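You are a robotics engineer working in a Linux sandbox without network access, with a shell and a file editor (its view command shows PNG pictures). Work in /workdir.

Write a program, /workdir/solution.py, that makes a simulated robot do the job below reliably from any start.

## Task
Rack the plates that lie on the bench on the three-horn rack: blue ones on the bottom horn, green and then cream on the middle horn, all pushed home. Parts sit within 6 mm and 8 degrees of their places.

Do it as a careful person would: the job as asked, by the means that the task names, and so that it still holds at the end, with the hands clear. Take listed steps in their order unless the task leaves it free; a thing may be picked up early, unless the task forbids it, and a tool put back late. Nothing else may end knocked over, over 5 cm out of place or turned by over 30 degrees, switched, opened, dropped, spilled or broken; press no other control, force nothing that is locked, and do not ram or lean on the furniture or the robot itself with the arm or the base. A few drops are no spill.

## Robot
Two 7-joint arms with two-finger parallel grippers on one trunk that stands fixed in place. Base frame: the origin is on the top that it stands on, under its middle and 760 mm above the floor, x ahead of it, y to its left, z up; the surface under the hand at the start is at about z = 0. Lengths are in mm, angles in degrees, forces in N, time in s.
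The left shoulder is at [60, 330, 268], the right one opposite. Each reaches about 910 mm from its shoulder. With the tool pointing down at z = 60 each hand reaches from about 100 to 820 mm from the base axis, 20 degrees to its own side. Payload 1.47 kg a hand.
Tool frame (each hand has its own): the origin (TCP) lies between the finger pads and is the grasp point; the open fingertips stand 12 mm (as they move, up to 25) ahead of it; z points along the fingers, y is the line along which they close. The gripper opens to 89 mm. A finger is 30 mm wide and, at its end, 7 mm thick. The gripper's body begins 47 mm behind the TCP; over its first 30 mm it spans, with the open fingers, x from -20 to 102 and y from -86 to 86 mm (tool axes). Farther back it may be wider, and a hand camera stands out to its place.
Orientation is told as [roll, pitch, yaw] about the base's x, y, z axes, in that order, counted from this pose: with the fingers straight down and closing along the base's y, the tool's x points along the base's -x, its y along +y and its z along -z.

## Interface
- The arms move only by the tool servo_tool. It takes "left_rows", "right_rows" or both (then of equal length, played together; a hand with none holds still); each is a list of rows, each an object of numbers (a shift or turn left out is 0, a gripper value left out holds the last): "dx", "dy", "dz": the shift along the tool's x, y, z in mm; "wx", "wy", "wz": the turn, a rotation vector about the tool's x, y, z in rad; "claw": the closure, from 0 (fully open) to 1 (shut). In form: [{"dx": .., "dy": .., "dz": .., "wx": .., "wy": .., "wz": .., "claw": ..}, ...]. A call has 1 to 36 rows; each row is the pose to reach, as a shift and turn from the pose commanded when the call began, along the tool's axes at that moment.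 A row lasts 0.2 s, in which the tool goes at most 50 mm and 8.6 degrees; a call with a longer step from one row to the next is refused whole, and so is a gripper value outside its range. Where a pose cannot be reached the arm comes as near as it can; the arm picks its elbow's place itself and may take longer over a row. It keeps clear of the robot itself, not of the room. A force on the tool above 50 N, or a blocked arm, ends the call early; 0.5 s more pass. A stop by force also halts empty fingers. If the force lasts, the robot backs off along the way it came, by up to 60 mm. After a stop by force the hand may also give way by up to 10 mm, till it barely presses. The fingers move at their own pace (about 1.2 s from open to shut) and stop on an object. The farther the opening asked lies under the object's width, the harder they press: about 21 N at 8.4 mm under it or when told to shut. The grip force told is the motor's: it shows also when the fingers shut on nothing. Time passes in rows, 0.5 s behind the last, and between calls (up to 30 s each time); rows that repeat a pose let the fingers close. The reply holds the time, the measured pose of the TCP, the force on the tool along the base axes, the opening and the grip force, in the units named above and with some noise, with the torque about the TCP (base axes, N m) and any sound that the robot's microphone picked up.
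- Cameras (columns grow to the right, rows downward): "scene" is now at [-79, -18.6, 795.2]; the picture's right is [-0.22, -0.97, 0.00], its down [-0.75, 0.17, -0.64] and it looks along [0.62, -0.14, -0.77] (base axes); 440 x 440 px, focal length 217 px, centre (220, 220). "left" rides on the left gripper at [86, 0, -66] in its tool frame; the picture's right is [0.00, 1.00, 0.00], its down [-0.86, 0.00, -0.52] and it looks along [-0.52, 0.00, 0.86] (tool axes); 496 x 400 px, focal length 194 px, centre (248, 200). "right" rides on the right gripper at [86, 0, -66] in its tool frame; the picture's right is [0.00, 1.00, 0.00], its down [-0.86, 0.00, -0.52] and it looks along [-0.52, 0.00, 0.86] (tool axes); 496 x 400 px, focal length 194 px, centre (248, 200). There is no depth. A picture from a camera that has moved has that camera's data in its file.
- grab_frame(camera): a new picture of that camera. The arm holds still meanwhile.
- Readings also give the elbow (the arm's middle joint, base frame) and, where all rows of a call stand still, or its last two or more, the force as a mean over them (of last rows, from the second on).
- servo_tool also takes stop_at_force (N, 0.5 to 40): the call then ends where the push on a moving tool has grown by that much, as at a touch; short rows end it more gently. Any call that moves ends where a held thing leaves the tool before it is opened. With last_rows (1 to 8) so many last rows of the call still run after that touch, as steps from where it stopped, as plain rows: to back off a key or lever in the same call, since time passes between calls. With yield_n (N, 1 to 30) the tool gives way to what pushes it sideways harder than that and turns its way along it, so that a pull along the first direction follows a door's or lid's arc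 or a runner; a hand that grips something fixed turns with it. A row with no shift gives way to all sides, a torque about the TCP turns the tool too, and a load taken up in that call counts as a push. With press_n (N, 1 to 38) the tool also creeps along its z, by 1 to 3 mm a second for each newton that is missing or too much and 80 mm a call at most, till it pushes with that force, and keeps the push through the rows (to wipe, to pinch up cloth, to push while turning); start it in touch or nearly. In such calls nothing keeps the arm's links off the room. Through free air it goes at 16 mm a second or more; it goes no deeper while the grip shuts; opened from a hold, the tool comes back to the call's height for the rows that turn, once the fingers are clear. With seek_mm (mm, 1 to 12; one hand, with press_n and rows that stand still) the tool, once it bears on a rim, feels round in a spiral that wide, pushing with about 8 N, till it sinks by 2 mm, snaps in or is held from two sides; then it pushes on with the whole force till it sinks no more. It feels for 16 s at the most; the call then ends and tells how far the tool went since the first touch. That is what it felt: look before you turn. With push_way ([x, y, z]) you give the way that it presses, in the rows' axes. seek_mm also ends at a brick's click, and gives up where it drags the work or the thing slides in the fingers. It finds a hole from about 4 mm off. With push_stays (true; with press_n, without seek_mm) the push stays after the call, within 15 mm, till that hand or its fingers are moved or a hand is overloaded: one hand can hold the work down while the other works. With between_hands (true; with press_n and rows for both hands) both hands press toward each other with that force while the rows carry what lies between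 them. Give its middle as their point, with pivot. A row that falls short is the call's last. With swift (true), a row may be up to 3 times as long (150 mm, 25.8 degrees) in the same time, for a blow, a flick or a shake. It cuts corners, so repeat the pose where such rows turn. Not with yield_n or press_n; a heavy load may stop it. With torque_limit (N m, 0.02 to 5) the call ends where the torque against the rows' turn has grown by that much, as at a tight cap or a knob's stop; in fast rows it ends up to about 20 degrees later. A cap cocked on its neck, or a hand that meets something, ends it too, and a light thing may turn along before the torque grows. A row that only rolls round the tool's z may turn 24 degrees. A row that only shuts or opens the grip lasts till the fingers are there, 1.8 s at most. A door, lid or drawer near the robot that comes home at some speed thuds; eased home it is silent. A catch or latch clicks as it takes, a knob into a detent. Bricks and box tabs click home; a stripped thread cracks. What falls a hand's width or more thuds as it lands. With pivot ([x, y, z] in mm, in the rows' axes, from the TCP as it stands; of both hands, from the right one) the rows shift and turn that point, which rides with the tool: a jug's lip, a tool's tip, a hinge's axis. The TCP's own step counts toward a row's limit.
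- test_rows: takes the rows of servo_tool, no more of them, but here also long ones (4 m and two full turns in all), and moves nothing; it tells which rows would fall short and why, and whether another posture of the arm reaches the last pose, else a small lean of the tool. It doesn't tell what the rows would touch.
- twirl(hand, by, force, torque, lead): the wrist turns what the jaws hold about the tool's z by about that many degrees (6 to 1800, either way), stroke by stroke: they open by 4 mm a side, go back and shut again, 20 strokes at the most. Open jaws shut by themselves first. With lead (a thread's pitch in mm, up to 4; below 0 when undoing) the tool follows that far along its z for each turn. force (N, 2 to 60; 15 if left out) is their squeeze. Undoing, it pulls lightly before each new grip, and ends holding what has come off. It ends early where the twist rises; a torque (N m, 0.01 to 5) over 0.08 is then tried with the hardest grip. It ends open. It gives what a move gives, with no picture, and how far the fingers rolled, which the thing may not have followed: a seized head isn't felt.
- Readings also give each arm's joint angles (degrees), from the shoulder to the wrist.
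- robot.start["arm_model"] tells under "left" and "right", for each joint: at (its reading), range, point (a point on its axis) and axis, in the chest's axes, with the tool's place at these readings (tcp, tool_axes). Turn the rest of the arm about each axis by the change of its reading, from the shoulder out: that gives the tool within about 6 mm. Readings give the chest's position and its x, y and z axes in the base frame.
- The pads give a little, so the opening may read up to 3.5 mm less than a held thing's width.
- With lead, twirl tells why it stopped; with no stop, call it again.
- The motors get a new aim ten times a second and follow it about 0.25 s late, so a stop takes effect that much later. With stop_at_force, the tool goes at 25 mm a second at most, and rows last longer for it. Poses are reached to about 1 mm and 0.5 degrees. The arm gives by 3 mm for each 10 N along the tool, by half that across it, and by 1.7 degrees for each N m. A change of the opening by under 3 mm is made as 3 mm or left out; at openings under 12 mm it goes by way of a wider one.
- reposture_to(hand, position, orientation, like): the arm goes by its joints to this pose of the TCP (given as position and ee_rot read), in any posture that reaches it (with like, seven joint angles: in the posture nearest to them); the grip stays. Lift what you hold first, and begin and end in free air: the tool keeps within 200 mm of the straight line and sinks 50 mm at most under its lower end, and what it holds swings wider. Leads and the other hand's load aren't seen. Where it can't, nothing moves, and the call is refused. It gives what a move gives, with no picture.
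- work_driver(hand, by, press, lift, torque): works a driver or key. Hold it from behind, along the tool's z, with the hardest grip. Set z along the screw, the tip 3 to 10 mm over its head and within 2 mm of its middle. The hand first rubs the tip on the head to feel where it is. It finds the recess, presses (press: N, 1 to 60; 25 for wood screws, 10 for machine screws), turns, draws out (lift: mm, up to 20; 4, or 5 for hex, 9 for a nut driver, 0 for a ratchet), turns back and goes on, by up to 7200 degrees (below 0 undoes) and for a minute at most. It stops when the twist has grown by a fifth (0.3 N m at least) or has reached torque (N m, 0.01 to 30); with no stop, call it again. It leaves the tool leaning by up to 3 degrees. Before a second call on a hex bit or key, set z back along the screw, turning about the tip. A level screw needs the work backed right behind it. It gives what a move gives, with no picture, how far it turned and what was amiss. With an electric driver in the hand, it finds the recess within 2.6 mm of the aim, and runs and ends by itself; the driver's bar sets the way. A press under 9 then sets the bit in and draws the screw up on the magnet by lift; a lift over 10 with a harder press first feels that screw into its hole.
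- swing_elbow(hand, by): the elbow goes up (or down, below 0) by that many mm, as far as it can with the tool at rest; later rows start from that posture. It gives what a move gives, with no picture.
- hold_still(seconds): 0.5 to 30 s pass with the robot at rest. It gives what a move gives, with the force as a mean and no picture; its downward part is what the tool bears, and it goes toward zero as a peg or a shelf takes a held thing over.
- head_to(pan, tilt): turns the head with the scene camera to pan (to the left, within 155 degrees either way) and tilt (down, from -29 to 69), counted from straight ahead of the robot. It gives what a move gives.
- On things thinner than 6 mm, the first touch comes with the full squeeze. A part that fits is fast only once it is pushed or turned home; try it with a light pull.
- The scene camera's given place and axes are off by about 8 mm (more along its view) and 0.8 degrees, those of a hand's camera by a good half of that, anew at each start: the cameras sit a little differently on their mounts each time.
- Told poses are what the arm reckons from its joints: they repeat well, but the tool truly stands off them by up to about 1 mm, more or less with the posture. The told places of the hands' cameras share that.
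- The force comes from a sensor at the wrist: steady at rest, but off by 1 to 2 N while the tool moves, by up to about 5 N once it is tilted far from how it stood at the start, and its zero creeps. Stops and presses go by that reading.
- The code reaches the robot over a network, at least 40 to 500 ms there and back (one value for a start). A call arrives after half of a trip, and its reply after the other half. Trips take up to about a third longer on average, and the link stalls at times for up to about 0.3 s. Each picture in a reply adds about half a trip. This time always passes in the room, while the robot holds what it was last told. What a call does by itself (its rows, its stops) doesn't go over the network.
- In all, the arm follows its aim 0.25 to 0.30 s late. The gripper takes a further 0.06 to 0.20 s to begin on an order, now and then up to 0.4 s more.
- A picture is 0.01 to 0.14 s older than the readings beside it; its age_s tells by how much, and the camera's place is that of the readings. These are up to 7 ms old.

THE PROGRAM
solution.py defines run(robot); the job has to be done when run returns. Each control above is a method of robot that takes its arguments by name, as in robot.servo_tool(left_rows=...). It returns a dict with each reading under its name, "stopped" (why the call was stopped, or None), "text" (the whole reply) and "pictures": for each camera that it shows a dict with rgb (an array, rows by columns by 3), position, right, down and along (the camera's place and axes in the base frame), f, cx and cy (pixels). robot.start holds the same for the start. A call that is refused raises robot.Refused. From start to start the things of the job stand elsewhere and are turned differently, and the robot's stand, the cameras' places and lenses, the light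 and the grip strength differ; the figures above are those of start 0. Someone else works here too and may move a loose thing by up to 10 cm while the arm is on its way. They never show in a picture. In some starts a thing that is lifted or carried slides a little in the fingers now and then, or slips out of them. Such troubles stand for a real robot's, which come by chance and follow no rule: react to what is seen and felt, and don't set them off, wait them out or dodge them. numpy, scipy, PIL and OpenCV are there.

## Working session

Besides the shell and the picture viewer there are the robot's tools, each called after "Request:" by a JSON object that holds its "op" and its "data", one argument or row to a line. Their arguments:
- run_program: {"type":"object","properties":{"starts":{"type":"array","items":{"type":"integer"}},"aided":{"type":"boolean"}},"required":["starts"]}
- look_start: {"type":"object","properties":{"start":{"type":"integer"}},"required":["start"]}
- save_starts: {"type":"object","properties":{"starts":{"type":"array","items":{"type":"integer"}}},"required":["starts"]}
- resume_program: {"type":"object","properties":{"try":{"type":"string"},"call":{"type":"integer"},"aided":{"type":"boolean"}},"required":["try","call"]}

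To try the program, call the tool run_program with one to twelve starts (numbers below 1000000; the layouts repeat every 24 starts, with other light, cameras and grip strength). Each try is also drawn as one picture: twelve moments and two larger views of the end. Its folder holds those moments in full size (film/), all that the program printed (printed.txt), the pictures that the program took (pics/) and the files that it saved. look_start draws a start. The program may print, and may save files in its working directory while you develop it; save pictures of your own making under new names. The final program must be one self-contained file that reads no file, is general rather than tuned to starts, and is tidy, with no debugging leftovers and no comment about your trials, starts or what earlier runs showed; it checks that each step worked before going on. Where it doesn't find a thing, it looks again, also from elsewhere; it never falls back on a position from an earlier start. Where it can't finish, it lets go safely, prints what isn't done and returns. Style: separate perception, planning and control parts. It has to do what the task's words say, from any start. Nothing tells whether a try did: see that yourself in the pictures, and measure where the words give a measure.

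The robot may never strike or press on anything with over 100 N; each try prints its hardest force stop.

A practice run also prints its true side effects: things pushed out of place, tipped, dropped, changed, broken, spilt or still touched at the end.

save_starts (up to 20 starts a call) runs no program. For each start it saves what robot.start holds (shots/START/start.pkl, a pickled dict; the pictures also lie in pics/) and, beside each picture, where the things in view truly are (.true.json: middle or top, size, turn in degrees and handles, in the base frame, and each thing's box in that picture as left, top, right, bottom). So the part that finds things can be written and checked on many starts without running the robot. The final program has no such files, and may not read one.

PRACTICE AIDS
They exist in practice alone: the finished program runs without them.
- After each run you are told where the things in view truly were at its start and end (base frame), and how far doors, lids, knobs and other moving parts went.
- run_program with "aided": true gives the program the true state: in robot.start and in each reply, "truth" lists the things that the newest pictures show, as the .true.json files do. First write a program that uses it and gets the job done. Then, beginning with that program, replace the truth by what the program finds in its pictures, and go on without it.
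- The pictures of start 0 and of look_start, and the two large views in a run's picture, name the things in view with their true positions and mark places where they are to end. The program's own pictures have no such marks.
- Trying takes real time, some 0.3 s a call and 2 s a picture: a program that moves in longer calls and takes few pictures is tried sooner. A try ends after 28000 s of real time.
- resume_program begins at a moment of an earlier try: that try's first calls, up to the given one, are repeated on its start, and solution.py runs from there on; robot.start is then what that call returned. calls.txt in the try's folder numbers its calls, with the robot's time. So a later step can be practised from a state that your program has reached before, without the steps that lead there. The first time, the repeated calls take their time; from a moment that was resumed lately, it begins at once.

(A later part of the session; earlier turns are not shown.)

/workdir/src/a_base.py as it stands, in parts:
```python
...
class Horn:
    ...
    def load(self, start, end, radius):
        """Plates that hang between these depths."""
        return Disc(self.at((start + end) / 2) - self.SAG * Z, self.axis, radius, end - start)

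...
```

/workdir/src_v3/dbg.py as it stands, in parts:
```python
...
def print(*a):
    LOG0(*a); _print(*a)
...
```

```bash
cd /workdir && grep -l "hardest at [1-9][0-9][0-9] N" runs/*/calls.log runs/*/printed.txt runs/*/calls.txt 2>/dev/null; for f in $(grep -l "limit at [1-9][0-9][0-9] N" runs/*/calls.log runs/*/printed.txt 2>/dev/null | grep -v 043_); do echo "== $f"; grep -n "limit at [1-9][0-9][0-9] N" $f | cut -d: -f1 | head -3 | while read n; do sed -n "$((n-7)),$((n))p" $f | grep -v "^     ! \['stops so far: [0-9]*, the hardest at [0-9]* N'\]" | cut -c1-250; echo; done; done; ls runs/043_start1007; grep -n "^530\|^529\|^ *530" runs/043_start1007/calls.txt | cut -c1-600
```

```text
runs/019_start34/calls.log
runs/020_start34/calls.log
runs/021_start34/calls.log
runs/022_start34/calls.log
runs/024_start34/calls.log
runs/025_start34/calls.log
runs/026_start34/calls.log
runs/043_start1007/calls.log
== runs/019_start34/calls.log
  #780 repos r t1501.2 p[536.4,-463.5,406.8] e[29.4,-41.8,-132.4] F[-0.3,1.7,-2.0] T[-0.4,-0.01,0.04] g61.9/0.0 q[-30,2,37,98,-50,91,-48]  
  #781 repos r t1502.7 p[517.3,-525.2,405.3] e[47.6,-27.7,-169.0] F[-0.7,1.9,-2.7] T[-0.5,0.02,0.14] g61.9/0.0 q[-10,4,11,96,-52,94,-19]  
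  #782 repos r t1504.1 p[491.0,-579.9,411.0] e[58.5,-7.1,163.7] F[-0.5,2.3,-2.7] T[-0.52,0.1,0.16] g61.9/0.1 q[1,6,-7,96,-56,96,10]  
  #783 servo1 r t1504.9 p[492.4,-578.2,410.1] e[58.8,-7.3,163.5] F[0.2,1.9,-2.8] T[-0.49,0.16,0.07] g61.9/0.1 q[1,7,-7,95,-56,97,10]  
  #784 servo11 r t1507.8 p[440.3,-579.2,407.1] e[58.7,-7.3,163.5] F[-0.6,2.3,-2.8] T[-0.52,0.09,0.18] g61.9/0.1 q[1,-3,-7,107,-56,96,11] {'stop_at_force': 10.0} 
  #785 servo13 r t1511.1 p[361.0,-578.2,405.8] e[58.8,-7.1,164.1] F[6.6,1.4,0.1] T[-0.54,0.17,0.27] g62.3/1.1 q[1,-19,-6,123,-58,96,12]  
  #786 servo17 r t1513.6 p[391.1,-557.7,416.2] e[56.5,0.5,172.5] F[-0.5,2.0,-2.8] T[-0.51,0.03,0.1] g62.3/0.0 q[3,-24,-5,125,-58,88,13] {'stop_at_force': 26.0} STOP row 10 (right hand): the force on the tool passed its limit at 1
     ! ['stops so far: 1, the hardest at 178 N', 'stopped in row 10 (right hand): the force on the tool passed its limit at 178 N (the readings are from after the stop); the commanded pose is now the measured one']

== runs/020_start34/calls.log


== runs/021_start34/calls.log
  #10 servo3 r t1519.8 p[352.6,-579.1,402.7] e[58.5,-7.1,163.7] F[2.5,2.6,-2.3] T[-0.43,0.09,0.13] g61.9/0.6 q[1,-21,-6,124,-58,96,12]  
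  #11 grab_frame {'camera': 'right'}
@@ 4 4.2 [ 2.5  2.6 -2.3]  [(278.0, 87, 90.0), (293.0, 87, -70.0), (308.0, 87, 86.0), (325.0, 87, 86.0)]
  #12 servo3 r t1521.2 p[351.5,-578.6,402.9] e[58.5,-7.1,163.9] F[4.0,3.1,-2.5] T[-0.45,0.11,0.14] g61.9/0.1 q[1,-21,-6,125,-58,96,12]  
  #13 grab_frame {'camera': 'right'}
@@ 5 3.1 [ 4.   3.1 -2.5]  [(278.0, 87, 90.0), (293.0, 87, -70.0), (308.0, 87, 86.0), (324.0, 87, 86.0)]
  #14 servo3 r t1522.8 p[387.8,-564.5,416.2] e[57.9,-3.6,168.8] F[2.9,0.8,-2.8] T[-0.46,0.23,-0.1] g62.7/0.1 q[2,-19,-5,122,-58,92,12]  STOP row 3 (right hand): the force on the tool passed its limit at 16
     ! ['stops so far: 1, the hardest at 163 N', 'stopped in row 3 (right hand): the force on the tool passed its limit at 163 N (the readings are from after the stop); the commanded pose is now the measured one']

@@ 4 4.2 [ 2.5  2.6 -2.3]  [(278.0, 87, 90.0), (293.0, 87, -70.0), (308.0, 87, 86.0), (325.0, 87, 86.0)]
  #12 servo3 r t1521.2 p[351.5,-578.6,402.9] e[58.5,-7.1,163.9] F[4.0,3.1,-2.5] T[-0.45,0.11,0.14] g61.9/0.1 q[1,-21,-6,125,-58,96,12]  
  #13 grab_frame {'camera': 'right'}
@@ 5 3.1 [ 4.   3.1 -2.5]  [(278.0, 87, 90.0), (293.0, 87, -70.0), (308.0, 87, 86.0), (324.0, 87, 86.0)]
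  #14 servo3 r t1522.8 p[387.8,-564.5,416.2] e[57.9,-3.6,168.8] F[2.9,0.8,-2.8] T[-0.46,0.23,-0.1] g62.7/0.1 q[2,-19,-5,122,-58,92,12]  STOP row 3 (right hand): the force on the tool passed its limit at 16
     ! ['stops so far: 1, the hardest at 163 N', 'stopped in row 3 (right hand): the force on the tool passed its limit at 163 N (the readings are from after the stop); the commanded pose is now the measured one']
  #15 grab_frame {'camera': 'right'}
@@ 6 40.1 [ 2.9  0.8 -2.8]  the force on the tool passed its limit at 163 N (the readin [(283.0, 87, 94.0), (299.0, 87, 72.0), (336.0, 87, 91.0), (354.0, 87, 91.0)]

== runs/022_start34/calls.log
{'name': 'two-kilo weight plate', 'centre': [306.0, -600.0, 146.0], 'size': [190.0, 190.0, 19.0], 'yaw': 77.0, 'tilt': 87, 'foot_top_z': [32.0, 260.0]}
  #2 servo10 r t1513.9 p[488.6,-582.3,409.1] e[58.3,-7.3,163.2] F[-0.3,2.0,-2.8] T[-0.5,0.12,0.12] g61.9/0.0 q[0,6,-6,96,-55,96,10]  
  #3 servo2 r t1516.0 p[488.3,-582.3,409.1] e[58.3,-7.3,163.3] F[-0.4,2.0,-2.6] T[-0.48,0.1,0.15] g0.0/23.1 q[0,6,-6,96,-55,96,10]  
  #4 repos r t1517.7 p[434.6,-483.0,382.7] e[61.9,-61.7,-169.0] F[-0.2,2.4,-3.7] T[-0.61,0.14,0.11] g0.0/22.8 q[10,-3,3,119,-65,107,-31]  
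  #5 repos r t1518.9 p[312.9,-445.6,387.8] e[-13.3,-90.0,-93.3] F[-0.2,2.5,-3.8] T[-0.58,0.18,0.15] g0.0/22.3 q[16,-16,10,139,-62,122,-49]  
  #6 servo6 r t1520.8 p[313.5,-476.1,387.4] e[-101.3,-90.0,-5.2] F[-0.4,2.5,-4.1] T[-0.59,0.2,0.17] g0.0/22.8 q[14,-18,7,142,-66,119,-50]  
  #7 servo19 r t1524.4 p[319.0,-492.4,395.2] e[147.4,-88.9,106.6] F[-0.2,2.9,-4.1] T[-0.6,0.18,0.17] g0.0/0.0 q[13,-19,6,142,-69,117,-52] {'stop_at_force': 8.0} STOP row 15 (right hand): the force on the tool passed its limit at 1
     ! ['stops so far: 1, the hardest at 169 N', 'stopped in row 15 (right hand): the force on the tool passed its limit at 169 N (the readings are from after the stop); the commanded pose is now the measured one']

  #3 servo2 r t1516.0 p[488.3,-582.3,409.1] e[58.3,-7.3,163.3] F[-0.4,2.0,-2.6] T[-0.48,0.1,0.15] g0.0/23.1 q[0,6,-6,96,-55,96,10]  
  #4 repos r t1517.7 p[434.6,-483.0,382.7] e[61.9,-61.7,-169.0] F[-0.2,2.4,-3.7] T[-0.61,0.14,0.11] g0.0/22.8 q[10,-3,3,119,-65,107,-31]  
  #5 repos r t1518.9 p[312.9,-445.6,387.8] e[-13.3,-90.0,-93.3] F[-0.2,2.5,-3.8] T[-0.58,0.18,0.15] g0.0/22.3 q[16,-16,10,139,-62,122,-49]  
  #6 servo6 r t1520.8 p[313.5,-476.1,387.4] e[-101.3,-90.0,-5.2] F[-0.4,2.5,-4.1] T[-0.59,0.2,0.17] g0.0/22.8 q[14,-18,7,142,-66,119,-50]  
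  #7 servo19 r t1524.4 p[319.0,-492.4,395.2] e[147.4,-88.9,106.6] F[-0.2,2.9,-4.1] T[-0.6,0.18,0.17] g0.0/0.0 q[13,-19,6,142,-69,117,-52] {'stop_at_force': 8.0} STOP row 15 (right hand): the force on the tool passed its limit at 1
     ! ['stops so far: 1, the hardest at 169 N', 'stopped in row 15 (right hand): the force on the tool passed its limit at 169 N (the readings are from after the stop); the commanded pose is now the measured one']
  #8 grab_frame {'camera': 'right'}
@@ 120 -29.8 [-0.2  2.9 -4.1] : the force on the tool passed its limit at 169 N (the readi [(279.0, 87, 88.0), (315.0, 87, 82.0), (336.0, 87, 86.0), (366.0, 86, 92.0)]

== runs/024_start34/calls.log
  #30 servo3 r t1241.5 p[326.7,-579.0,401.6] e[58.6,-7.2,163.6] F[-0.1,2.1,-3.3] T[-0.56,0.14,0.12] g61.9/0.2 q[3,-26,-8,129,-59,97,12]  
  #31 hold_ r t1246.1 p[326.8,-578.9,401.6] e[58.6,-7.2,163.7] F[-0.3,2.0,-3.2] T[-0.54,0.13,0.13] g61.9/0.1 q[3,-26,-8,129,-59,97,12]  
  #32 servo23 r t1248.7 p[320.0,-579.2,401.5] e[58.6,-7.1,163.7] F[0.6,1.9,-3.5] T[-0.54,0.1,0.13] g61.9/0.0 q[3,-27,-8,130,-59,97,12] {'stop_at_force': 5.0} STOP row 10 (right hand): the force on the tool changed by as much as
  #33 servo3 r t1250.0 p[325.8,-579.1,401.6] e[58.6,-7.2,163.7] F[-0.2,2.0,-2.9] T[-0.5,0.13,0.12] g61.9/0.0 q[3,-26,-8,129,-59,97,12]  
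  #34 hold_ r t1254.6 p[325.8,-579.1,401.7] e[58.6,-7.2,163.7] F[-0.3,2.0,-3.0] T[-0.52,0.13,0.13] g61.9/0.1 q[3,-26,-8,129,-59,97,12]  
  #35 servo22 r t1257.4 p[320.3,-579.1,401.9] e[58.8,-7.1,163.6] F[-0.1,1.6,-3.0] T[-0.51,0.08,0.16] g61.9/0.1 q[2,-27,-8,130,-60,97,12] {'stop_at_force': 5.0} STOP row 10 (right hand): the force on the tool changed by as much as
  #36 servo3 r t1258.3 p[351.8,-557.5,419.8] e[58.9,-3.5,168.7] F[-1.1,0.7,-4.0] T[-0.58,0.06,0.16] g69.2/0.9 q[4,-26,-5,127,-59,96,12]  STOP row 2 (right hand): the force on the tool passed its limit at 31
     ! ['stops so far: 1, the hardest at 311 N', 'stopped in row 2 (right hand): the force on the tool passed its limit at 311 N (the readings are from after the stop); the commanded pose is now the measured one']

== runs/025_start34/calls.log
  #45 servo34 r t1251.4 p[320.5,-579.2,401.8] e[58.7,-7.4,163.5] F[0.2,2.0,-3.5] T[-0.58,0.09,0.17] g61.9/0.0 q[3,-27,-8,130,-59,98,12] {'stop_at_force': 3.5} STOP row 10 (right hand): the force on the tool changed by as much as
  #46 servo2 r t1252.4 p[324.5,-579.3,401.6] e[58.3,-7.1,163.5] F[-0.3,2.0,-3.2] T[-0.54,0.14,0.14] g61.9/0.0 q[3,-26,-8,129,-59,97,12]  
  #47 hold_ r t1255.0 p[324.4,-579.3,401.6] e[58.3,-7.1,163.5] F[-0.4,2.1,-3.2] T[-0.56,0.13,0.15] g61.9/0.1 q[3,-26,-8,129,-59,97,12]  
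  #48 servo34 r t1257.7 p[320.3,-579.4,401.4] e[58.3,-7.1,163.6] F[0.3,2.1,-3.1] T[-0.53,0.14,0.16] g61.9/0.1 q[3,-27,-8,130,-59,97,12] {'stop_at_force': 3.5} STOP row 10 (right hand): the force on the tool changed by as much as
  #49 servo2 r t1258.7 p[324.7,-579.4,401.5] e[59.0,-7.1,163.5] F[-0.9,1.8,-3.0] T[-0.51,0.09,0.19] g61.9/0.1 q[3,-26,-8,129,-60,97,12]  
  #50 hold_ r t1261.3 p[324.6,-579.5,401.6] e[59.0,-7.1,163.5] F[-0.6,1.9,-3.0] T[-0.51,0.11,0.17] g61.9/0.1 q[3,-26,-8,129,-60,97,12]  
  #51 servo34 r t1263.8 p[341.6,-578.8,410.9] e[59.2,-4.5,167.1] F[-0.7,2.1,-3.4] T[-0.6,0.08,0.16] g62.7/0.1 q[3,-27,-8,129,-61,94,12] {'stop_at_force': 3.5} STOP row 9 (right hand): the force on the tool passed its limit at 16
     ! ['stops so far: 1, the hardest at 166 N', 'stopped in row 9 (right hand): the force on the tool passed its limit at 166 N (the readings are from after the stop); the commanded pose is now the measured one']

== runs/026_start34/calls.log
  #31 servo6 r t1218.7 p[330.1,-579.0,401.1] e[58.8,-7.0,163.6] F[-0.5,2.1,-2.9] T[-0.53,0.11,0.14] g61.9/0.0 q[3,-25,-8,128,-59,97,12]  
  #32 hold_ r t1220.8 p[330.0,-579.0,401.1] e[58.8,-7.0,163.6] F[-0.5,2.1,-2.8] T[-0.52,0.1,0.15] g61.9/0.1 q[3,-25,-8,128,-59,97,12]  
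  #33 servo6 r t1222.7 p[330.0,-578.8,403.0] e[58.5,-7.3,163.6] F[-0.4,1.8,-3.2] T[-0.55,0.13,0.14] g61.9/0.0 q[3,-25,-8,128,-59,97,12]  
  #34 hold_ r t1224.8 p[329.9,-578.8,402.9] e[58.5,-7.3,163.6] F[-0.3,1.9,-3.1] T[-0.53,0.13,0.13] g61.9/0.1 q[3,-25,-8,128,-59,97,12]  
  #35 servo6 r t1226.7 p[330.6,-579.1,401.7] e[58.5,-7.3,163.6] F[-0.7,2.2,-3.1] T[-0.54,0.09,0.18] g61.9/0.1 q[3,-25,-8,128,-59,97,12]  
  #36 hold_ r t1228.8 p[330.4,-579.2,401.7] e[58.5,-7.3,163.6] F[-0.8,2.2,-3.1] T[-0.55,0.09,0.2] g61.9/0.1 q[3,-25,-8,128,-59,97,12]  
  #37 servo6 r t1230.7 p[356.6,-575.8,400.5] e[56.9,-3.5,168.7] F[-0.2,2.0,-2.6] T[-0.5,0.06,0.11] g61.9/0.0 q[4,-26,-9,128,-60,91,12]  STOP row 6 (right hand): the force on the tool passed its limit at 17
     ! ['stops so far: 1, the hardest at 173 N', 'stopped in row 6 (right hand): the force on the tool passed its limit at 173 N (the readings are from after the stop); the commanded pose is now the measured one']

== runs/020_start34/printed.txt

== runs/021_start34/printed.txt
@@ start 12.7 [6.6 1.4 0.1]  [(278.0, 87, 90.0), (293.0, 87, -70.0), (308.0, 87, 86.0), (334.0, 87, 86.0)]
@@ 0 11.7 [6.4 3.  2.2]  [(278.0, 87, 90.0), (293.0, 87, -70.0), (308.0, 87, 86.0), (333.0, 87, 85.0)]
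@@ 1 9.6 [8.8 0.8 4.5]  [(278.0, 87, 90.0), (293.0, 87, -70.0), (308.0, 87, 86.0), (330.0, 87, 86.0)]
@@ 2 7.1 [7.9 3.3 3.1]  [(278.0, 87, 90.0), (293.0, 87, -70.0), (308.0, 87, 86.0), (328.0, 87, 86.0)]
@@ 3 4.2 [ 0.8  2.1 -1.5]  the held thing left the tool; the commanded pose is now the [(278.0, 87, 90.0), (293.0, 87, -70.0), (308.0, 87, 86.0), (325.0, 87, 86.0)]
@@ 4 4.2 [ 2.5  2.6 -2.3]  [(278.0, 87, 90.0), (293.0, 87, -70.0), (308.0, 87, 86.0), (325.0, 87, 86.0)]
@@ 5 3.1 [ 4.   3.1 -2.5]  [(278.0, 87, 90.0), (293.0, 87, -70.0), (308.0, 87, 86.0), (324.0, 87, 86.0)]
@@ 6 40.1 [ 2.9  0.8 -2.8]  the force on the tool passed its limit at 163 N (the readin [(283.0, 87, 94.0), (299.0, 87, 72.0), (336.0, 87, 91.0), (354.0, 87, 91.0)]

== runs/022_start34/printed.txt

calls.log
calls.txt
film
film.png
log.pkl
pics
printed.txt
solution.py
529:529 1044.1 s servo_tool
530:530 1045.2 s servo_toolsed: invalid option -- '3'
Usage: sed [OPTION]... {script-only-if-no-other-script} [input-file]...

  -n, --quiet, --silent
                 suppress automatic printing of pattern space
      --debug
                 annotate program execution
  -e script, --expression=script
                 add the script to the commands to be executed
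  -f script-file, --file=script-file
                 add the contents of script-file to the commands to be executed
  --follow-symlinks
                 follow symlinks when processing in place
  -i[SUFFIX], --in-place[=SUFFIX]
                 edit files in place (makes backup if SUFFIX supplied)
  -l N, --line-length=N
                 specify the desired line-wrap length for the 'l' command
  --posix
                 disable all GNU extensions.
  -E, -r, --regexp-extended
                 use extended regular expressions in the script
                 (for portability use POSIX -E).
  -s, --separate
                 consider files as separate rather than as a single,
                 continuous long stream.
      --sandbox
                 operate in sandbox mode (disable e/r/w commands).
  -u, --unbuffered
                 load minimal amounts of data from the input files and flush
                 the output buffers more often
  -z, --null-data
                 separate lines by NUL characters
      --help     display this help and exit
      --version  output version information and exit

If no -e, --expression, -f, or --file option is given, then the first
non-option argument is taken as the sed script to interpret.  All
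remaining arguments are names of input files; if no input files are
specified, then the standard input is read.

GNU sed home page: <https://www.gnu.org/software/sed/>.
General help using GNU software: <https://www.gnu.org/gethelp/>.
sed: invalid option -- '1'
Usage: sed [OPTION]... {script-only-if-no-other-script} [input-file]...

  -n, --quiet, --silent
                 suppress automatic printing of pattern space
      --debug
                 annotate program execution
  -e script, --expression=script
                 add the script to the commands to be executed
  -f script-file, --file=script-file
                 add the contents of script-file to the commands to be executed
  --follow-symlinks
                 follow symlinks when processing in place
  -i[SUFFIX], --in-place[=SUFFIX]
                 edit files in place (makes backup if SUFFIX supplied)
  -l N, --line-length=N
                 specify the desired line-wrap length for the 'l' command
  --posix
                 disable all GNU extensions.
  -E, -r, --regexp-extended
                 use extended regular expressions in the script
                 (for portability use POSIX -E).
  -s, --separate
                 consider files as separate rather than as a single,
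                 continuous long stream.
      --sandbox
                 operate in sandbox mode (disable e/r/w commands).
  -u, --unbuffered
                 load minimal amounts of data from the input files and flush
                 the output buffers more often
  -z, --null-data
                 separate lines by NUL characters
      --help     display this help and exit
      --version  output version information and exit

If no -e, --expression, -f, or --file option is given, then the first
non-option argument is taken as the sed script to interpret.  All
remaining arguments are names of input files; if no input files are
specified, then the standard input is read.

GNU sed home page: <https://www.gnu.org/software/sed/>.
General help using GNU software: <https://www.gnu.org/gethelp/>.
sed: invalid option -- '5'
Usage: sed [OPTION]... {script-only-if-no-other-script} [input-file]...

  -n, --quiet, --silent
                 suppress automatic printing of pattern space
      --debug
                 annotate program execution
  -e script, --expression=script
                 add the script to the commands to be executed
  -f script-file, --file=script-file
                 add the contents of script-file to the commands to be executed
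  --follow-symlinks
                 follow symlinks when processing in place
  -i[SUFFIX], --in-place[=SUFFIX]
                 edit files in place (makes backup if SUFFIX supplied)
  -l N, --line-length=N
                 specify the desired line-wrap length for the 'l' command
  --posix
                 disable all GNU extensions.
  -E, -r, --regexp-extended
                 use extended regular expressions in the script
                 (for portability use POSIX -E).
  -s, --separate
                 consider files as separate rather than as a single,
                 continuous long stream.
      --sandbox
                 operate in sandbox mode (disable e/r/w commands).
  -u, --unbuffered
                 load minimal amounts of data from the input files and flush
                 the output buffers more often
  -z, --null-data
                 separate lines by NUL characters
      --help     display this help and exit
      --version  output version information and exit

If no -e, --expression, -f, or --file option is given, then the first
non-option argument is taken as the sed script to interpret.  All
remaining arguments are names of input files; if no input files are
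specified, then the standard input is read.

GNU sed home page: <https://www.gnu.org/software/sed/>.
General help using GNU software: <https://www.gnu.org/gethelp/>.
sed: invalid option -- '2'
Usage: sed [OPTION]... {script-only-if-no-other-script} [input-file]...

  -n, --quiet, --silent
                 suppress automatic printing of pattern space
      --debug
                 annotate program execution
  -e script, --expression=script
                 add the script to the commands to be executed
  -f script-file, --file=script-file
                 add the contents of script-file to the commands to be executed
  --follow-symlinks
                 follow symlinks when processing in place
  -i[SUFFIX], --in-place[=SUFFIX]
                 edit files in place (makes backup if SUFFIX supplied)
  -l N, --line-length=N
                 specify the desired line-wrap length for the 'l' command
  --posix
                 disable all GNU extensions.
  -E, -r, --regexp-extended
                 use extended regular expressions in the script
                 (for portability use POSIX -E).
  -s, --separate
                 consider files as separate rather than as a single,
                 continuous long stream.
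      --sandbox
                 operate in sandbox mode (disable e/r/w commands).
  -u, --unbuffered
                 load minimal amounts of data from the input files and flush
                 the output buffers more often
  -z, --null-data
                 separate lines by NUL characters
      --help     display this help and exit
      --version  output version information and exit

If no -e, --expression, -f, or --file option is given, then the first
non-option argument is taken as the sed script to interpret.  All
remaining arguments are names of input files; if no input files are
specified, then the standard input is read.

GNU sed home page: <https://www.gnu.org/software/sed/>.
General help using GNU software: <https://www.gnu.org/gethelp/>.
```

```bash
cd /workdir && ls start0/pics shots/0/pics; python3 -c "
import json
for c in ('scene','right'):
    j=json.load(open(f'shots/0/pics/000_{c}.true.json')); print({k:v for k,v in j.items() if k!='things'})
"; python3 - <<'E'
import glob,re,numpy as np
T={'b':19,'g':15,'c':12.5}; G={}
for d in sorted(glob.glob('runs/0[3-4]*')):
    try: L=open(d+'/calls.log').read().split('\n')
    except: continue
    P=[re.search(r'@@ push (.)\w+ aim ([\d.]+) reached \[ *([\d.]+) +([\d.-]+)',l) for l in L if l.startswith('@@ push')]
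    P=[(m[1],float(m[2]),float(m[3]),float(m[4])) for m in P if m]
    if len(P)!=11: continue
    for a,b in zip(P,P[1:]):
        if (a[0],b[0])!=('b','g'): G.setdefault(a[0]+b[0],[]).append((a[2]-T[b[0]]-b[2],b[2]-b[1],b[3]))
for k,v in G.items():
    v=np.array(v); print(k,len(v),'gap pct',np.percentile(v[:,0],[2,10,50,90,98]).round(2),'over',np.percentile(v[:,1],[2,50,90,98]).round(2),'load',np.percentile(v[:,2],[10,50,90,98]).round(1))
E
for r in runs/0[01][0-9]_start*; do n=$(grep -c "'stop_at_force': 2[0-9]" $r/calls.log 2>/dev/null); [ "${n:-0}" -gt 2 ] && echo -n "$(basename $r):$n "; done
```

```text
shots/0/pics:
000_left.json
000_left.png
000_left.true.json
000_right.json
000_right.png
000_right.true.json
000_scene.json
000_scene.png
000_scene.true.json

start0/pics:
000_left.json
000_left.png
000_right.json
000_right.png
000_scene.json
000_scene.png
{'time_s': 0.0}
{'time_s': 0.0}
bb 62 gap pct [-0.18  0.    0.4   0.7   0.96] over [0.   0.4  0.8  0.98] load [11.9 12.8 13.9 14.8]
gg 93 gap pct [-0.2   0.    0.5   0.7   0.93] over [0.  0.3 0.7 0.9] load [6.9 7.5 8.4 8.9]
gc 31 gap pct [-0.04  0.    0.3   0.7   0.98] over [0.1  0.5  0.9  1.04] load [4.1 4.4 5.2 5.8]
cc 93 gap pct [-0.4  -0.18  0.4   1.08  1.4 ] over [0.   0.4  1.   1.22] load [4.1 4.6 5.  5.4]
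017_start34:4 019_start24:22 019_start34:24 
```

View /workdir/start0/pics/000_scene.png

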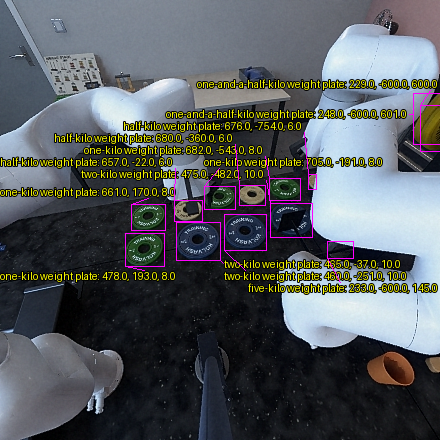

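```bash
cd /workdir && cat build.sh && wc -l src/*.py && cat src/e_job.py
```

```text
cd /workdir; P="src/a_base.py src/b_sight.py src/b_rack.py src/c_plan.py src/c_ways.py src/d_body.py src/e_job.py"
python3 - $P <<'F'
import sys
open('solution.py','w').write('\n\n\n'.join(open(p).read().strip('\n') for p in sys.argv[1:])+'\n')
F
[ -n "$1" ] && { echo >> solution.py; cat src/dbg.py >> solution.py; for x in "$@"; do cat src/$x.py >> solution.py; done; }
python3 -c "import ast;ast.parse(open('solution.py').read())"
  259 src/a_base.py
  114 src/b_rack.py
  159 src/b_sight.py
  256 src/c_plan.py
  231 src/c_ways.py
  130 src/d_body.py
   31 src/dbg.py
  521 src/e_job.py
   12 src/expgeo.py
    1 src/model0.py
   33 src/x_aided.py
   28 src/x_ajob.py
   20 src/x_carve.py
   31 src/x_dev.py
   16 src/x_exp.py
   46 src/x_fault.py
    5 src/x_loc.py
    1 src/x_p.py
   35 src/x_prep.py
   17 src/x_tol.py
 1946 total
# ======================================================================================
# Control: looking round
# ======================================================================================


class Scout:
    """Takes the cameras to where they see, and keeps their mounts and the rack's place."""

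    HEIGHT_NOISE = 7.0      # a plate that seems to lie higher lies on another; one that seems lower is misread

    def __init__(self, body):
        self.body = body
        self.mounts = {camera: np.zeros(6) for camera in ("left", "right", "scene")}
        self.rack = None

    def view(self, camera, above_fingers=True):
        return View(self.body.picture(camera), self.mounts[camera], above_fingers and camera != "scene")

    def views_from(self, hand, poses):
        """Views from those of these poses that the hand can reach."""
        views = []
        for pose in poses:
            with suppress(OutOfReach):
                self.body.approach(hand, [[pose]])
                self.body.rest()
                views.append(self.view(hand))
        return views

    def park(self):
        """Takes both hands, open, to their lookouts over the bench."""
        for hand in OTHER:
            if not self.body.pose(hand).is_at(LOOKOUT[hand]):
                self.body.approach(hand, [[LOOKOUT[hand]]])
            if self.body.opening(hand) < 25:
                self.body.grip(hand, FULL_OPENING)

    def set_rack(self, rack, spare=0.0):
        self.rack, self.body.room = rack, Room(rack, spare)

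    def head_views(self, pan):
        views = []
        for tilt in (25, 55):
            self.body.turn_head(pan, tilt)
            views.append(self.view("scene"))
        return views

    def stand_aside(self):
        """Takes the arms out of the cameras' way. The right hand feels its way, and stays if it may be behind the rack."""
        self.body.approach("left", [[LOOKOUT["left"]]])
        now = self.body.pose("right")
        if now.p[1] > LOOKOUT["right"].p[1] - 100:
            self.body.feel("right", [Pose(ASIDE, now.R)], 6)

    def rough_views(self):
        """Sets of views in which to seek the rack: by the head, and then by the left hand."""
        yield self.head_views(-60)
        self.stand_aside()
        yield from map(self.head_views, (-60, -85, -35))
        for pose in FAR_SIGHTINGS:
            yield from ([view] for view in self.views_from("left", [pose]))

    def locate_rack(self):
        rack = next(filter(None, map(find_rack, self.rough_views())), None)
        if rack is None:
            raise Setback("the rack is not to be seen")
        self.set_rack(rack, spare=12)

    def calibrate_hands(self):
        for hand in OTHER:
            views = self.views_from(hand, CALIBRATION_POSES[hand] + [LOOKOUT[hand]])
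            for leeway in (25.0, 3.0):
                self.mounts[hand][:] = calibrate(views, leeway)

    def measure_rack(self):
        views = []
        for sightings, reaches, spare in ((top_sightings, (20, 14, 9, 5, 3), 4), (horn_sightings, (6, 3, 2), 0)):
            new = self.views_from("right", sightings(self.rack))
            if not new:
                raise Setback("the right hand cannot look at the rack")
            views += new
            rack, agreement = fit_rack(views, self.rack, reaches, CALIBRATED_MOUNT)
            if agreement < 0.45:
                raise Setback("the rack does not show where it was thought to stand")
            self.set_rack(rack, spare)

    def prepare(self):
        self.locate_rack()
        self.park()
        self.calibrate_hands()
        self.measure_rack()

    def survey(self, thorough=False):
        """The plates on the bench, each as the nearest camera sees it."""
        self.park()
        views = [self.view(hand) for hand in OTHER]
        if thorough:
            for hand in OTHER:
                views += self.views_from(hand, SEARCH_POSES[hand])
                self.park()
        seen = [(np.linalg.norm(plate.centre - view.eye().p), plate) for view in views for plate in find_plates(view)]
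        plates = []
        for _, plate in sorted(seen, key=lambda item: item[0]):
            if not any(plate.is_near(known, 40) for known in plates):
                plates.append(plate)
        return plates

    def offset_of(self, plate, hand):
        """Looks from close by how far the plate lies from where it was thought to be, and whether it lies flat."""
        same = [seen for seen in find_plates(self.view(hand)) if seen.is_near(plate, 20)]
        if not same:
            raise Setback(f"the {plate.kind.name} plate is not where it was")
        seen = same[0]
        if seen.lift < -self.HEIGHT_NOISE:
            return np.zeros(3), False
        return np.r_[seen.xy - plate.xy, seen.lift if seen.lift > self.HEIGHT_NOISE else 0.0], True

    def plate_in_hand(self, kind):
        """Looks where the middle of the pinched plate is, in the right tool's frame."""
        self.body.rest()
        tool = self.body.pose("right")
        centre = find_held_plate(self.view("right", above_fingers=False), kind, tool.point(pinched_middle(kind)),
                                 tool.R[:, 1])
        if centre is None:
            raise Setback("the plate does not show between the fingers")
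        return (centre - tool.p) @ tool.R

    def sees_home(self, kind):
        """Looks whether the outermost plate on its horn, which is of this kind, sits at its place."""
        horn = self.rack.horns[kind.horn]
        for pose in stack_sightings(kind, horn):
            for view in self.views_from("right", [pose]):
                depth = find_stack_face(view, kind, horn)
                if depth is not None:
                    return depth > horn.seat - 5.5
        return False


# ======================================================================================
# Control: handling one plate
# ======================================================================================


@dataclass
class Hold:
    """What a hand holds, and the poses through which it has come with it."""
    kind: Kind
    by_ring: bool
    trail: list

    @property
    def width(self):
        return ring_width(self.kind) if self.by_ring else self.kind.thickness


class Hands:
    """The steps that take a plate from the bench to its place, and back if they fail."""

    def __init__(self, body, scout):
        self.body, self.scout = body, scout
        self.holds = {}
        self.engaged = set()        # hands whose fingers are at a plate
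        self.presented = []         # the left hand's last trail to the handover
        self.aims = {kind.horn: Aim() for kind in KINDS}

    # ---- holding and carrying

    def holding(self, hand):
        hold = self.holds.get(hand)
        if hold and not -4.5 < self.body.opening(hand) - hold.width < 3.0:
            del self.holds[hand]
        return self.holds.get(hand)

    def check_hold(self, hand):
        if not self.holding(hand):
            raise Setback(f"the {hand} hand does not hold the plate")

    def seize(self, hand, kind, by_ring, pose, speed):
        """Slides the open fingers to this pose and shuts them on the plate."""
        self.engaged.add(hand)
        if self.body.feel(hand, [pose], 5.5, speed):
            raise Setback(f"a finger of the {hand} hand met something")
        self.body.grip(hand, 0)
        self.holds[hand] = Hold(kind, by_ring, [pose])
        self.check_hold(hand)

    def withdraw(self, hand, distance=80.0):
        """Lets go of what is between the fingers and backs them out."""
        body = self.body
        if body.opening(hand) > 3 and body.squeezing(hand):
            body.grip(hand, body.opening(hand) + 18)
        self.holds.pop(hand, None)
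        clear = body.pose(hand).back(distance)
        if not any(body.glide(hand, [clear], 80) for _ in range(3)):
            raise Setback(f"the {hand} hand does not come free")
        self.engaged.discard(hand)

    def move(self, hand, pose, speed):
        """Takes the held plate to this pose, and goes on if it only slides in the fingers."""
        body = self.body
        for _ in range(3):
            arrived = body.glide(hand, [pose], speed)
            if not arrived:
                body.rest(1.0)
            self.check_hold(hand)
            if arrived and np.linalg.norm(body.pose(hand).p - pose.p) < 20:
                return
        raise Setback(f"the {hand} hand does not get the plate where it is to go")

    def carry(self, hand, way, speed):
        for pose in way:
            self.move(hand, pose, speed)
            self.holds[hand].trail.append(pose)

    def carry_back(self, hand):
        """Takes the held plate back along its trail, all but the last stretch; returns where it was gripped."""
        trail = self.holds[hand].trail
        while len(trail) > 1:
            self.move(hand, trail[-1], 100)
            trail.pop()
        return trail[0]

    def lower(self, hand, grip):
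        """Lowers a plate held by its ring until it rests; tells whether that is on the bench."""
        blocked = self.body.feel(hand, [grip], self.holds[hand].kind.weight + 14, 20)
        return self.body.pose(hand).p[2] < grip.p[2] + (8 if blocked else 12)

    # ---- from the bench

    def check_reach(self, hand, plate):
        if np.linalg.norm(plate.xy - self.body.arms[hand].shoulder[:2]) > plate.kind.reach:
            raise OutOfReach("the plate is too far to be lifted")

    def lift(self, hand, plate, grip, lifted):
        """From over the plate: looks where just it lies, grips its ring and lifts it."""
        self.body.grip(hand, ring_opening(plate.kind))
        offset, flat = self.scout.offset_of(plate, hand)
        if not flat:
            raise Setback(f"the {plate.kind.name} plate does not lie flat")
        self.body.glide(hand, [grip.moved(offset + 32 * Z)])
        self.seize(hand, plate.kind, True, grip.moved(offset), 15)
        self.carry(hand, [lifted.moved(offset)], 80)

    def nearest(self, plate):
        return min(OTHER, key=lambda hand: np.linalg.norm(self.body.arms[hand].shoulder[:2] - plate.xy))

    def drag(self, plate, others, swerve):
        """Draws the plate a little way by its hole, at most swerve degrees off the handiest way."""
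        body, hand = self.body, self.nearest(plate)
        body.grip(hand, 0)
        _, hook, drawn, _ = body.approach(hand, [
            dragging_way(plate, others, body.room, body.arms[hand].shoulder, self.scout.rack, swerve, lean, flip)
            for lean in (5, 15, 25, 35) for flip in (1, -1)])
        offset, _ = self.scout.offset_of(plate, hand)
        body.glide(hand, [hook.moved(offset + 42 * Z)])
        self.engaged.add(hand)
        if body.feel(hand, [hook.moved(offset)], 5.5, 15):
            offset[2] = body.pose(hand).p[2] - hook.p[2]
        body.feel(hand, [drawn.moved(offset)], plate.kind.weight + 15, 15)
        self.withdraw(hand, 70)

    def ferry(self, plate, others):
        """Carries the plate to where the left hand can lift it, or first makes room there."""
        body, hand = self.body, self.nearest(plate)
        self.check_reach(hand, plate)
        track = ferrying_track(plate, others, body.room, np.array([arm.shoulder for arm in body.arms.values()]))
        landed = Plate(plate.kind, track[-1])
        for blocker in (other for other in others if landed.gap_to(other) < 3):
            return self.drag(blocker, [landed, plate, *(other for other in others if other is not blocker)], swerve=180)
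        _, _, grip, lifted, *carried, down, _ = body.approach(hand, [
            ferrying_way(plate.kind, track, bearing, flip, body.arms[hand].shoulder, self.scout.rack)
            for bearing in free_bearings(plate, others, body.room) for flip in (1, -1)])
        self.lift(hand, plate, grip, lifted)
        self.carry(hand, carried, 150)
        if not self.lower(hand, down):
            raise Setback("the plate came down on something")
        self.withdraw(hand, 90)

    def bring_nearer(self, plate, others):
        try:
            self.ferry(plate, others)
        except OutOfReach:
            self.drag(plate, others, swerve=75)

    def present(self, plate, others):
        """The left hand lifts the plate and stands it upright."""
        body = self.body
        self.check_reach("left", plate)
        _, grip, lifted, flat, upright, _ = body.approach("left", [
            lifting_way(plate, bearing, flip) for bearing in free_bearings(plate, others, body.room) for flip in (1, -1)])
        self.lift("left", plate, grip, lifted)
        self.carry("left", [flat], 150)
        self.carry("left", [upright], 120)
        self.presented = self.holds["left"].trail

    # ---- to the horn

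    def hang(self, kind, horn):
        """The right hand pinches the presented plate, takes it over and hangs it on the horn."""
        body = self.body
        body.grip("right", 50)
        _, take, *carried = body.approach("right", [hanging_way(kind, horn)], hand_margin=-10)[:5]
        self.check_hold("left")
        body.glide("right", [take.back(80)])
        self.seize("right", kind, False, take, 25)
        self.withdraw("left", 90)
        self.carry("right", carried, 130)
        self.thread(kind, horn)
        self.withdraw("right")
        body.glide("right", [body.pose("right").moved(70 * horn.axis)], 100)

    def thread(self, kind, horn):
        """Threads the pinched plate on the horn; where it catches on the tip, it tries again a little aside."""
        body, aim, R = self.body, self.aims[kind.horn], pinch(kind, horn.tip, horn.axis).R

        def with_middle_at(depth):
            return Pose(horn.at(depth) + offset @ [horn.left, horn.up] - R @ held, R)

        offset, held = aim.best(), self.scout.plate_in_hand(kind)
        for _ in range(24):
            self.move("right", with_middle_at(-kind.thickness / 2 - 12), 50)
            held = self.scout.plate_in_hand(kind)
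            self.move("right", with_middle_at(-kind.thickness / 2 - 6), 30)
            body.feel("right", [with_middle_at(threading_depth(horn))], 10, 12)
            self.check_hold("right")
            depth = horn.depth_of(body.pose("right").point(held))
            aim.learn(offset, passed=depth > 0)
            if depth > kind.thickness / 2 + 6:
                return
            self.move("right", with_middle_at(-kind.thickness / 2 - 6), 30)
            offset = aim.best()
        raise Setback("the plate does not go on the horn")

    def push(self, kind, horn, depth, slack, limit):
        """Pushes the plate's face to this depth, at the last in small steps.

        It ends early where the plate bears within slack of that, or jams with the limit's force before. Returns the
        depth reached and the greatest load."""
        body = self.body
        if abs(body.opening("right") - PUSH_OPENING) > 3:
            body.grip("right", PUSH_OPENING)
        body.room.solids.append(horn.load(15, horn.seat, kind.radius))
        before, astride, _ = body.approach("right", [pushing_way(kind, horn)], hand_margin=-np.inf)
        body.glide("right", [before])
        body.rest()
        idle, most = body.force("right"), 0.0
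        body.feel("right", [astride], 10)
        body.feel("right", [pushing(kind, horn, depth - slack - 2)], 0.7 * kind.weight + 10)
        for _ in range(80):
            reached = horn.depth_of(body.pose("right").point(PUSH_POINT))
            short, load = depth - reached, (body.force("right") - idle) @ horn.axis
            most = max(most, load)
            if short < 0 or load > (0.7 * kind.weight + 8 if short < slack else limit):
                break
            give = 0.25 * max(0.0, 0.5 * kind.weight - load)
            if not body.nudge("right", -min(2.0, max(0.4, 0.6 * short) + give) * horn.axis):
                most = max(most, limit)
                break
        body.glide("right", [astride, before], 120)
        return reached, most

    def push_home(self, kind, horn):
        """Pushes the plate along the horn; tells whether it came home.

        The first plate on a horn goes on until it bears, which tells where the others belong. These are brought to
        within a fraction of a millimetre of the stack, so that the hand does not squeeze it."""
        home = horn.seat - kind.thickness
        aim, slack, tolerance = (home - 0.3 - 0.45 * horn.count, 1.5, 1.5) if horn.count else (home + 8, 14.0, 12.0)
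        greatest = 0.0
        for limit in (0.7 * kind.weight + 14, 38, 38):
            reached, load = persist(lambda: self.push(kind, horn, aim, slack, limit))
            greatest = max(greatest, load)
            if reached > aim - tolerance:
                break
        if greatest < 0.25 * kind.weight:
            raise Setback("the plate is not on the horn")
        horn.seat = home if horn.count and reached > aim - tolerance else reached
        horn.count += 1
        self.scout.set_rack(self.scout.rack)
        return reached > aim - tolerance

    # ---- back to the bench

    def hand_back(self):
        """The right hand brings its plate back to the handover, where the left takes it by its ring again."""
        kind = self.holds["right"].kind
        if not self.holding("left"):
            if "left" in self.engaged:
                self.withdraw("left", 60)
            self.body.grip("left", ring_opening(kind))
            self.move("right", self.carry_back("right"), 100)
            held = pinched_middle(kind)
            with suppress(Setback):
                held = self.scout.plate_in_hand(kind)
            grip = self.presented[-1].moved(self.body.pose("right").point(held) - HANDOVER)
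            self.body.glide("left", [grip.back(60)], 80)
            self.seize("left", kind, True, grip, 25)
            self.holds["left"].trail = self.presented
        self.withdraw("right", 110)

    def clear(self):
        """Lays down what the hands hold where it was taken from, and backs the fingers out."""
        self.body.rest(1.0)
        if self.holding("right") and not self.holds["right"].by_ring:
            self.hand_back()
        for hand in ("right", "left"):
            if self.holding(hand):
                self.lower(hand, self.carry_back(hand))
            if hand in self.engaged:
                self.withdraw(hand)

    def let_go(self):
        """Lowers whatever is still held until something bears it, and opens the hand."""
        for hand in OTHER:
            if self.holding(hand):
                now = self.body.pose(hand)
                self.body.feel(hand, [now.moved(-now.p[2] * Z)], self.holds[hand].kind.weight + 6)
                self.withdraw(hand)


# ======================================================================================
# The job
# ======================================================================================


class Job:
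    """Racks the plates kind by kind, and keeps count."""

    ROUNDS = 70             # of looking and moving a plate
    TRIES = 4               # at a plate that lies in one place

    def __init__(self, robot):
        self.body = Body(robot)
        self.scout = Scout(self.body)
        self.hands = Hands(self.body, self.scout)
        self.plates, self.tried, self.faults = [], [], []
        self.racked, self.total = dict.fromkeys(KINDS, 0), dict.fromkeys(KINDS, 0)

    def lying(self, kind):
        return [plate for plate in self.plates if plate.kind is kind]

    def survey(self, thorough=False):
        self.plates = persist(lambda: self.scout.survey(thorough))
        for kind in KINDS:
            self.total[kind] = max(self.total[kind], self.racked[kind] + len(self.lying(kind)))

    def tries_at(self, plate):
        return sum(plate.is_near(tried, 25) for tried in self.tried)

    def next_plate(self, kind):
        """The handiest plate of this kind that is still worth a try, or None."""
        self.survey()
        if not self.lying(kind):
            self.survey(thorough=True)
        shoulder = self.body.arms["left"].shoulder[:2]
        return min((plate for plate in self.lying(kind) if self.tries_at(plate) < self.TRIES), default=None,
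                   key=lambda plate: (self.tries_at(plate) // 2, np.linalg.norm(plate.xy - shoulder)))

    def advance(self, plate):
        """Racks the plate, or first draws it free or brings it nearer if the left hand cannot lift it where it lies."""
        kind, horn = plate.kind, self.scout.rack.horns[plate.kind.horn]
        others = [other for other in self.plates if other is not plate]
        overlaps = any(plate.gap_to(other) < -10 for other in others)
        if self.tries_at(plate) == (0 if overlaps else 2):
            self.hands.drag(plate, others, swerve=180)
            self.tried.append(plate)
            return
        try:
            self.hands.present(plate, others)
        except OutOfReach:
            self.hands.bring_nearer(plate, others)
            return
        self.hands.hang(kind, horn)
        if not self.hands.push_home(kind, horn):
            self.faults.append(f"a {kind.name} plate is on its horn but not home")
        self.racked[kind] += 1

    def inspect(self, kind):
        """Looks whether the plates of this kind have stayed home, and pushes them once more if not."""
        horn = self.scout.rack.horns[kind.horn]
        if not self.scout.sees_home(kind):
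            with suppress(Setback):
                self.hands.push(kind, horn, horn.seat - 3.5, 1.5, 38)
            self.scout.set_rack(self.scout.rack)
            if not self.scout.sees_home(kind):
                self.faults.append(f"the {kind.name} plates are not seen to be home")

    def work(self):
        persist(self.scout.prepare)
        rounds = iter(range(self.ROUNDS))
        for kind in KINDS:
            if any(self.lying(earlier) for earlier in KINDS[:KINDS.index(kind)] if earlier.horn == kind.horn):
                raise Setback(f"the {kind.name} plates have to wait for those that go on before them")
            for _, plate in zip(rounds, iter(lambda: self.next_plate(kind), None)):
                try:
                    self.advance(plate)
                except Setback as setback:
                    print(f"Starting over: {setback}.")
                    self.tried.append(plate)
                    persist(self.hands.clear)
            if self.racked[kind]:
                persist(lambda: self.inspect(kind))

    def finish(self):
        """Leaves the hands empty and clear, and tells what is done and what is not."""
        for step in (self.hands.clear, self.hands.let_go, self.scout.park):
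            with suppress(Setback):
                step()
        self.faults += [f"{self.total[kind] - self.racked[kind]} of the {kind.name} plates not racked"
                        for kind in KINDS if self.racked[kind] < self.total[kind]]
        self.faults += [f"no {kind.name} plate was racked" for kind in KINDS if not self.total[kind]]
        counts = ", ".join(f"{self.racked[kind]} {kind.name}" for kind in KINDS)
        print(f"Racked {counts}." + "".join(f"\nNot done: {fault}." for fault in self.faults))


def run(robot):
    job = Job(robot)
    try:
        job.work()
    except Setback as setback:
        job.faults.append(str(setback))
    job.finish()
```

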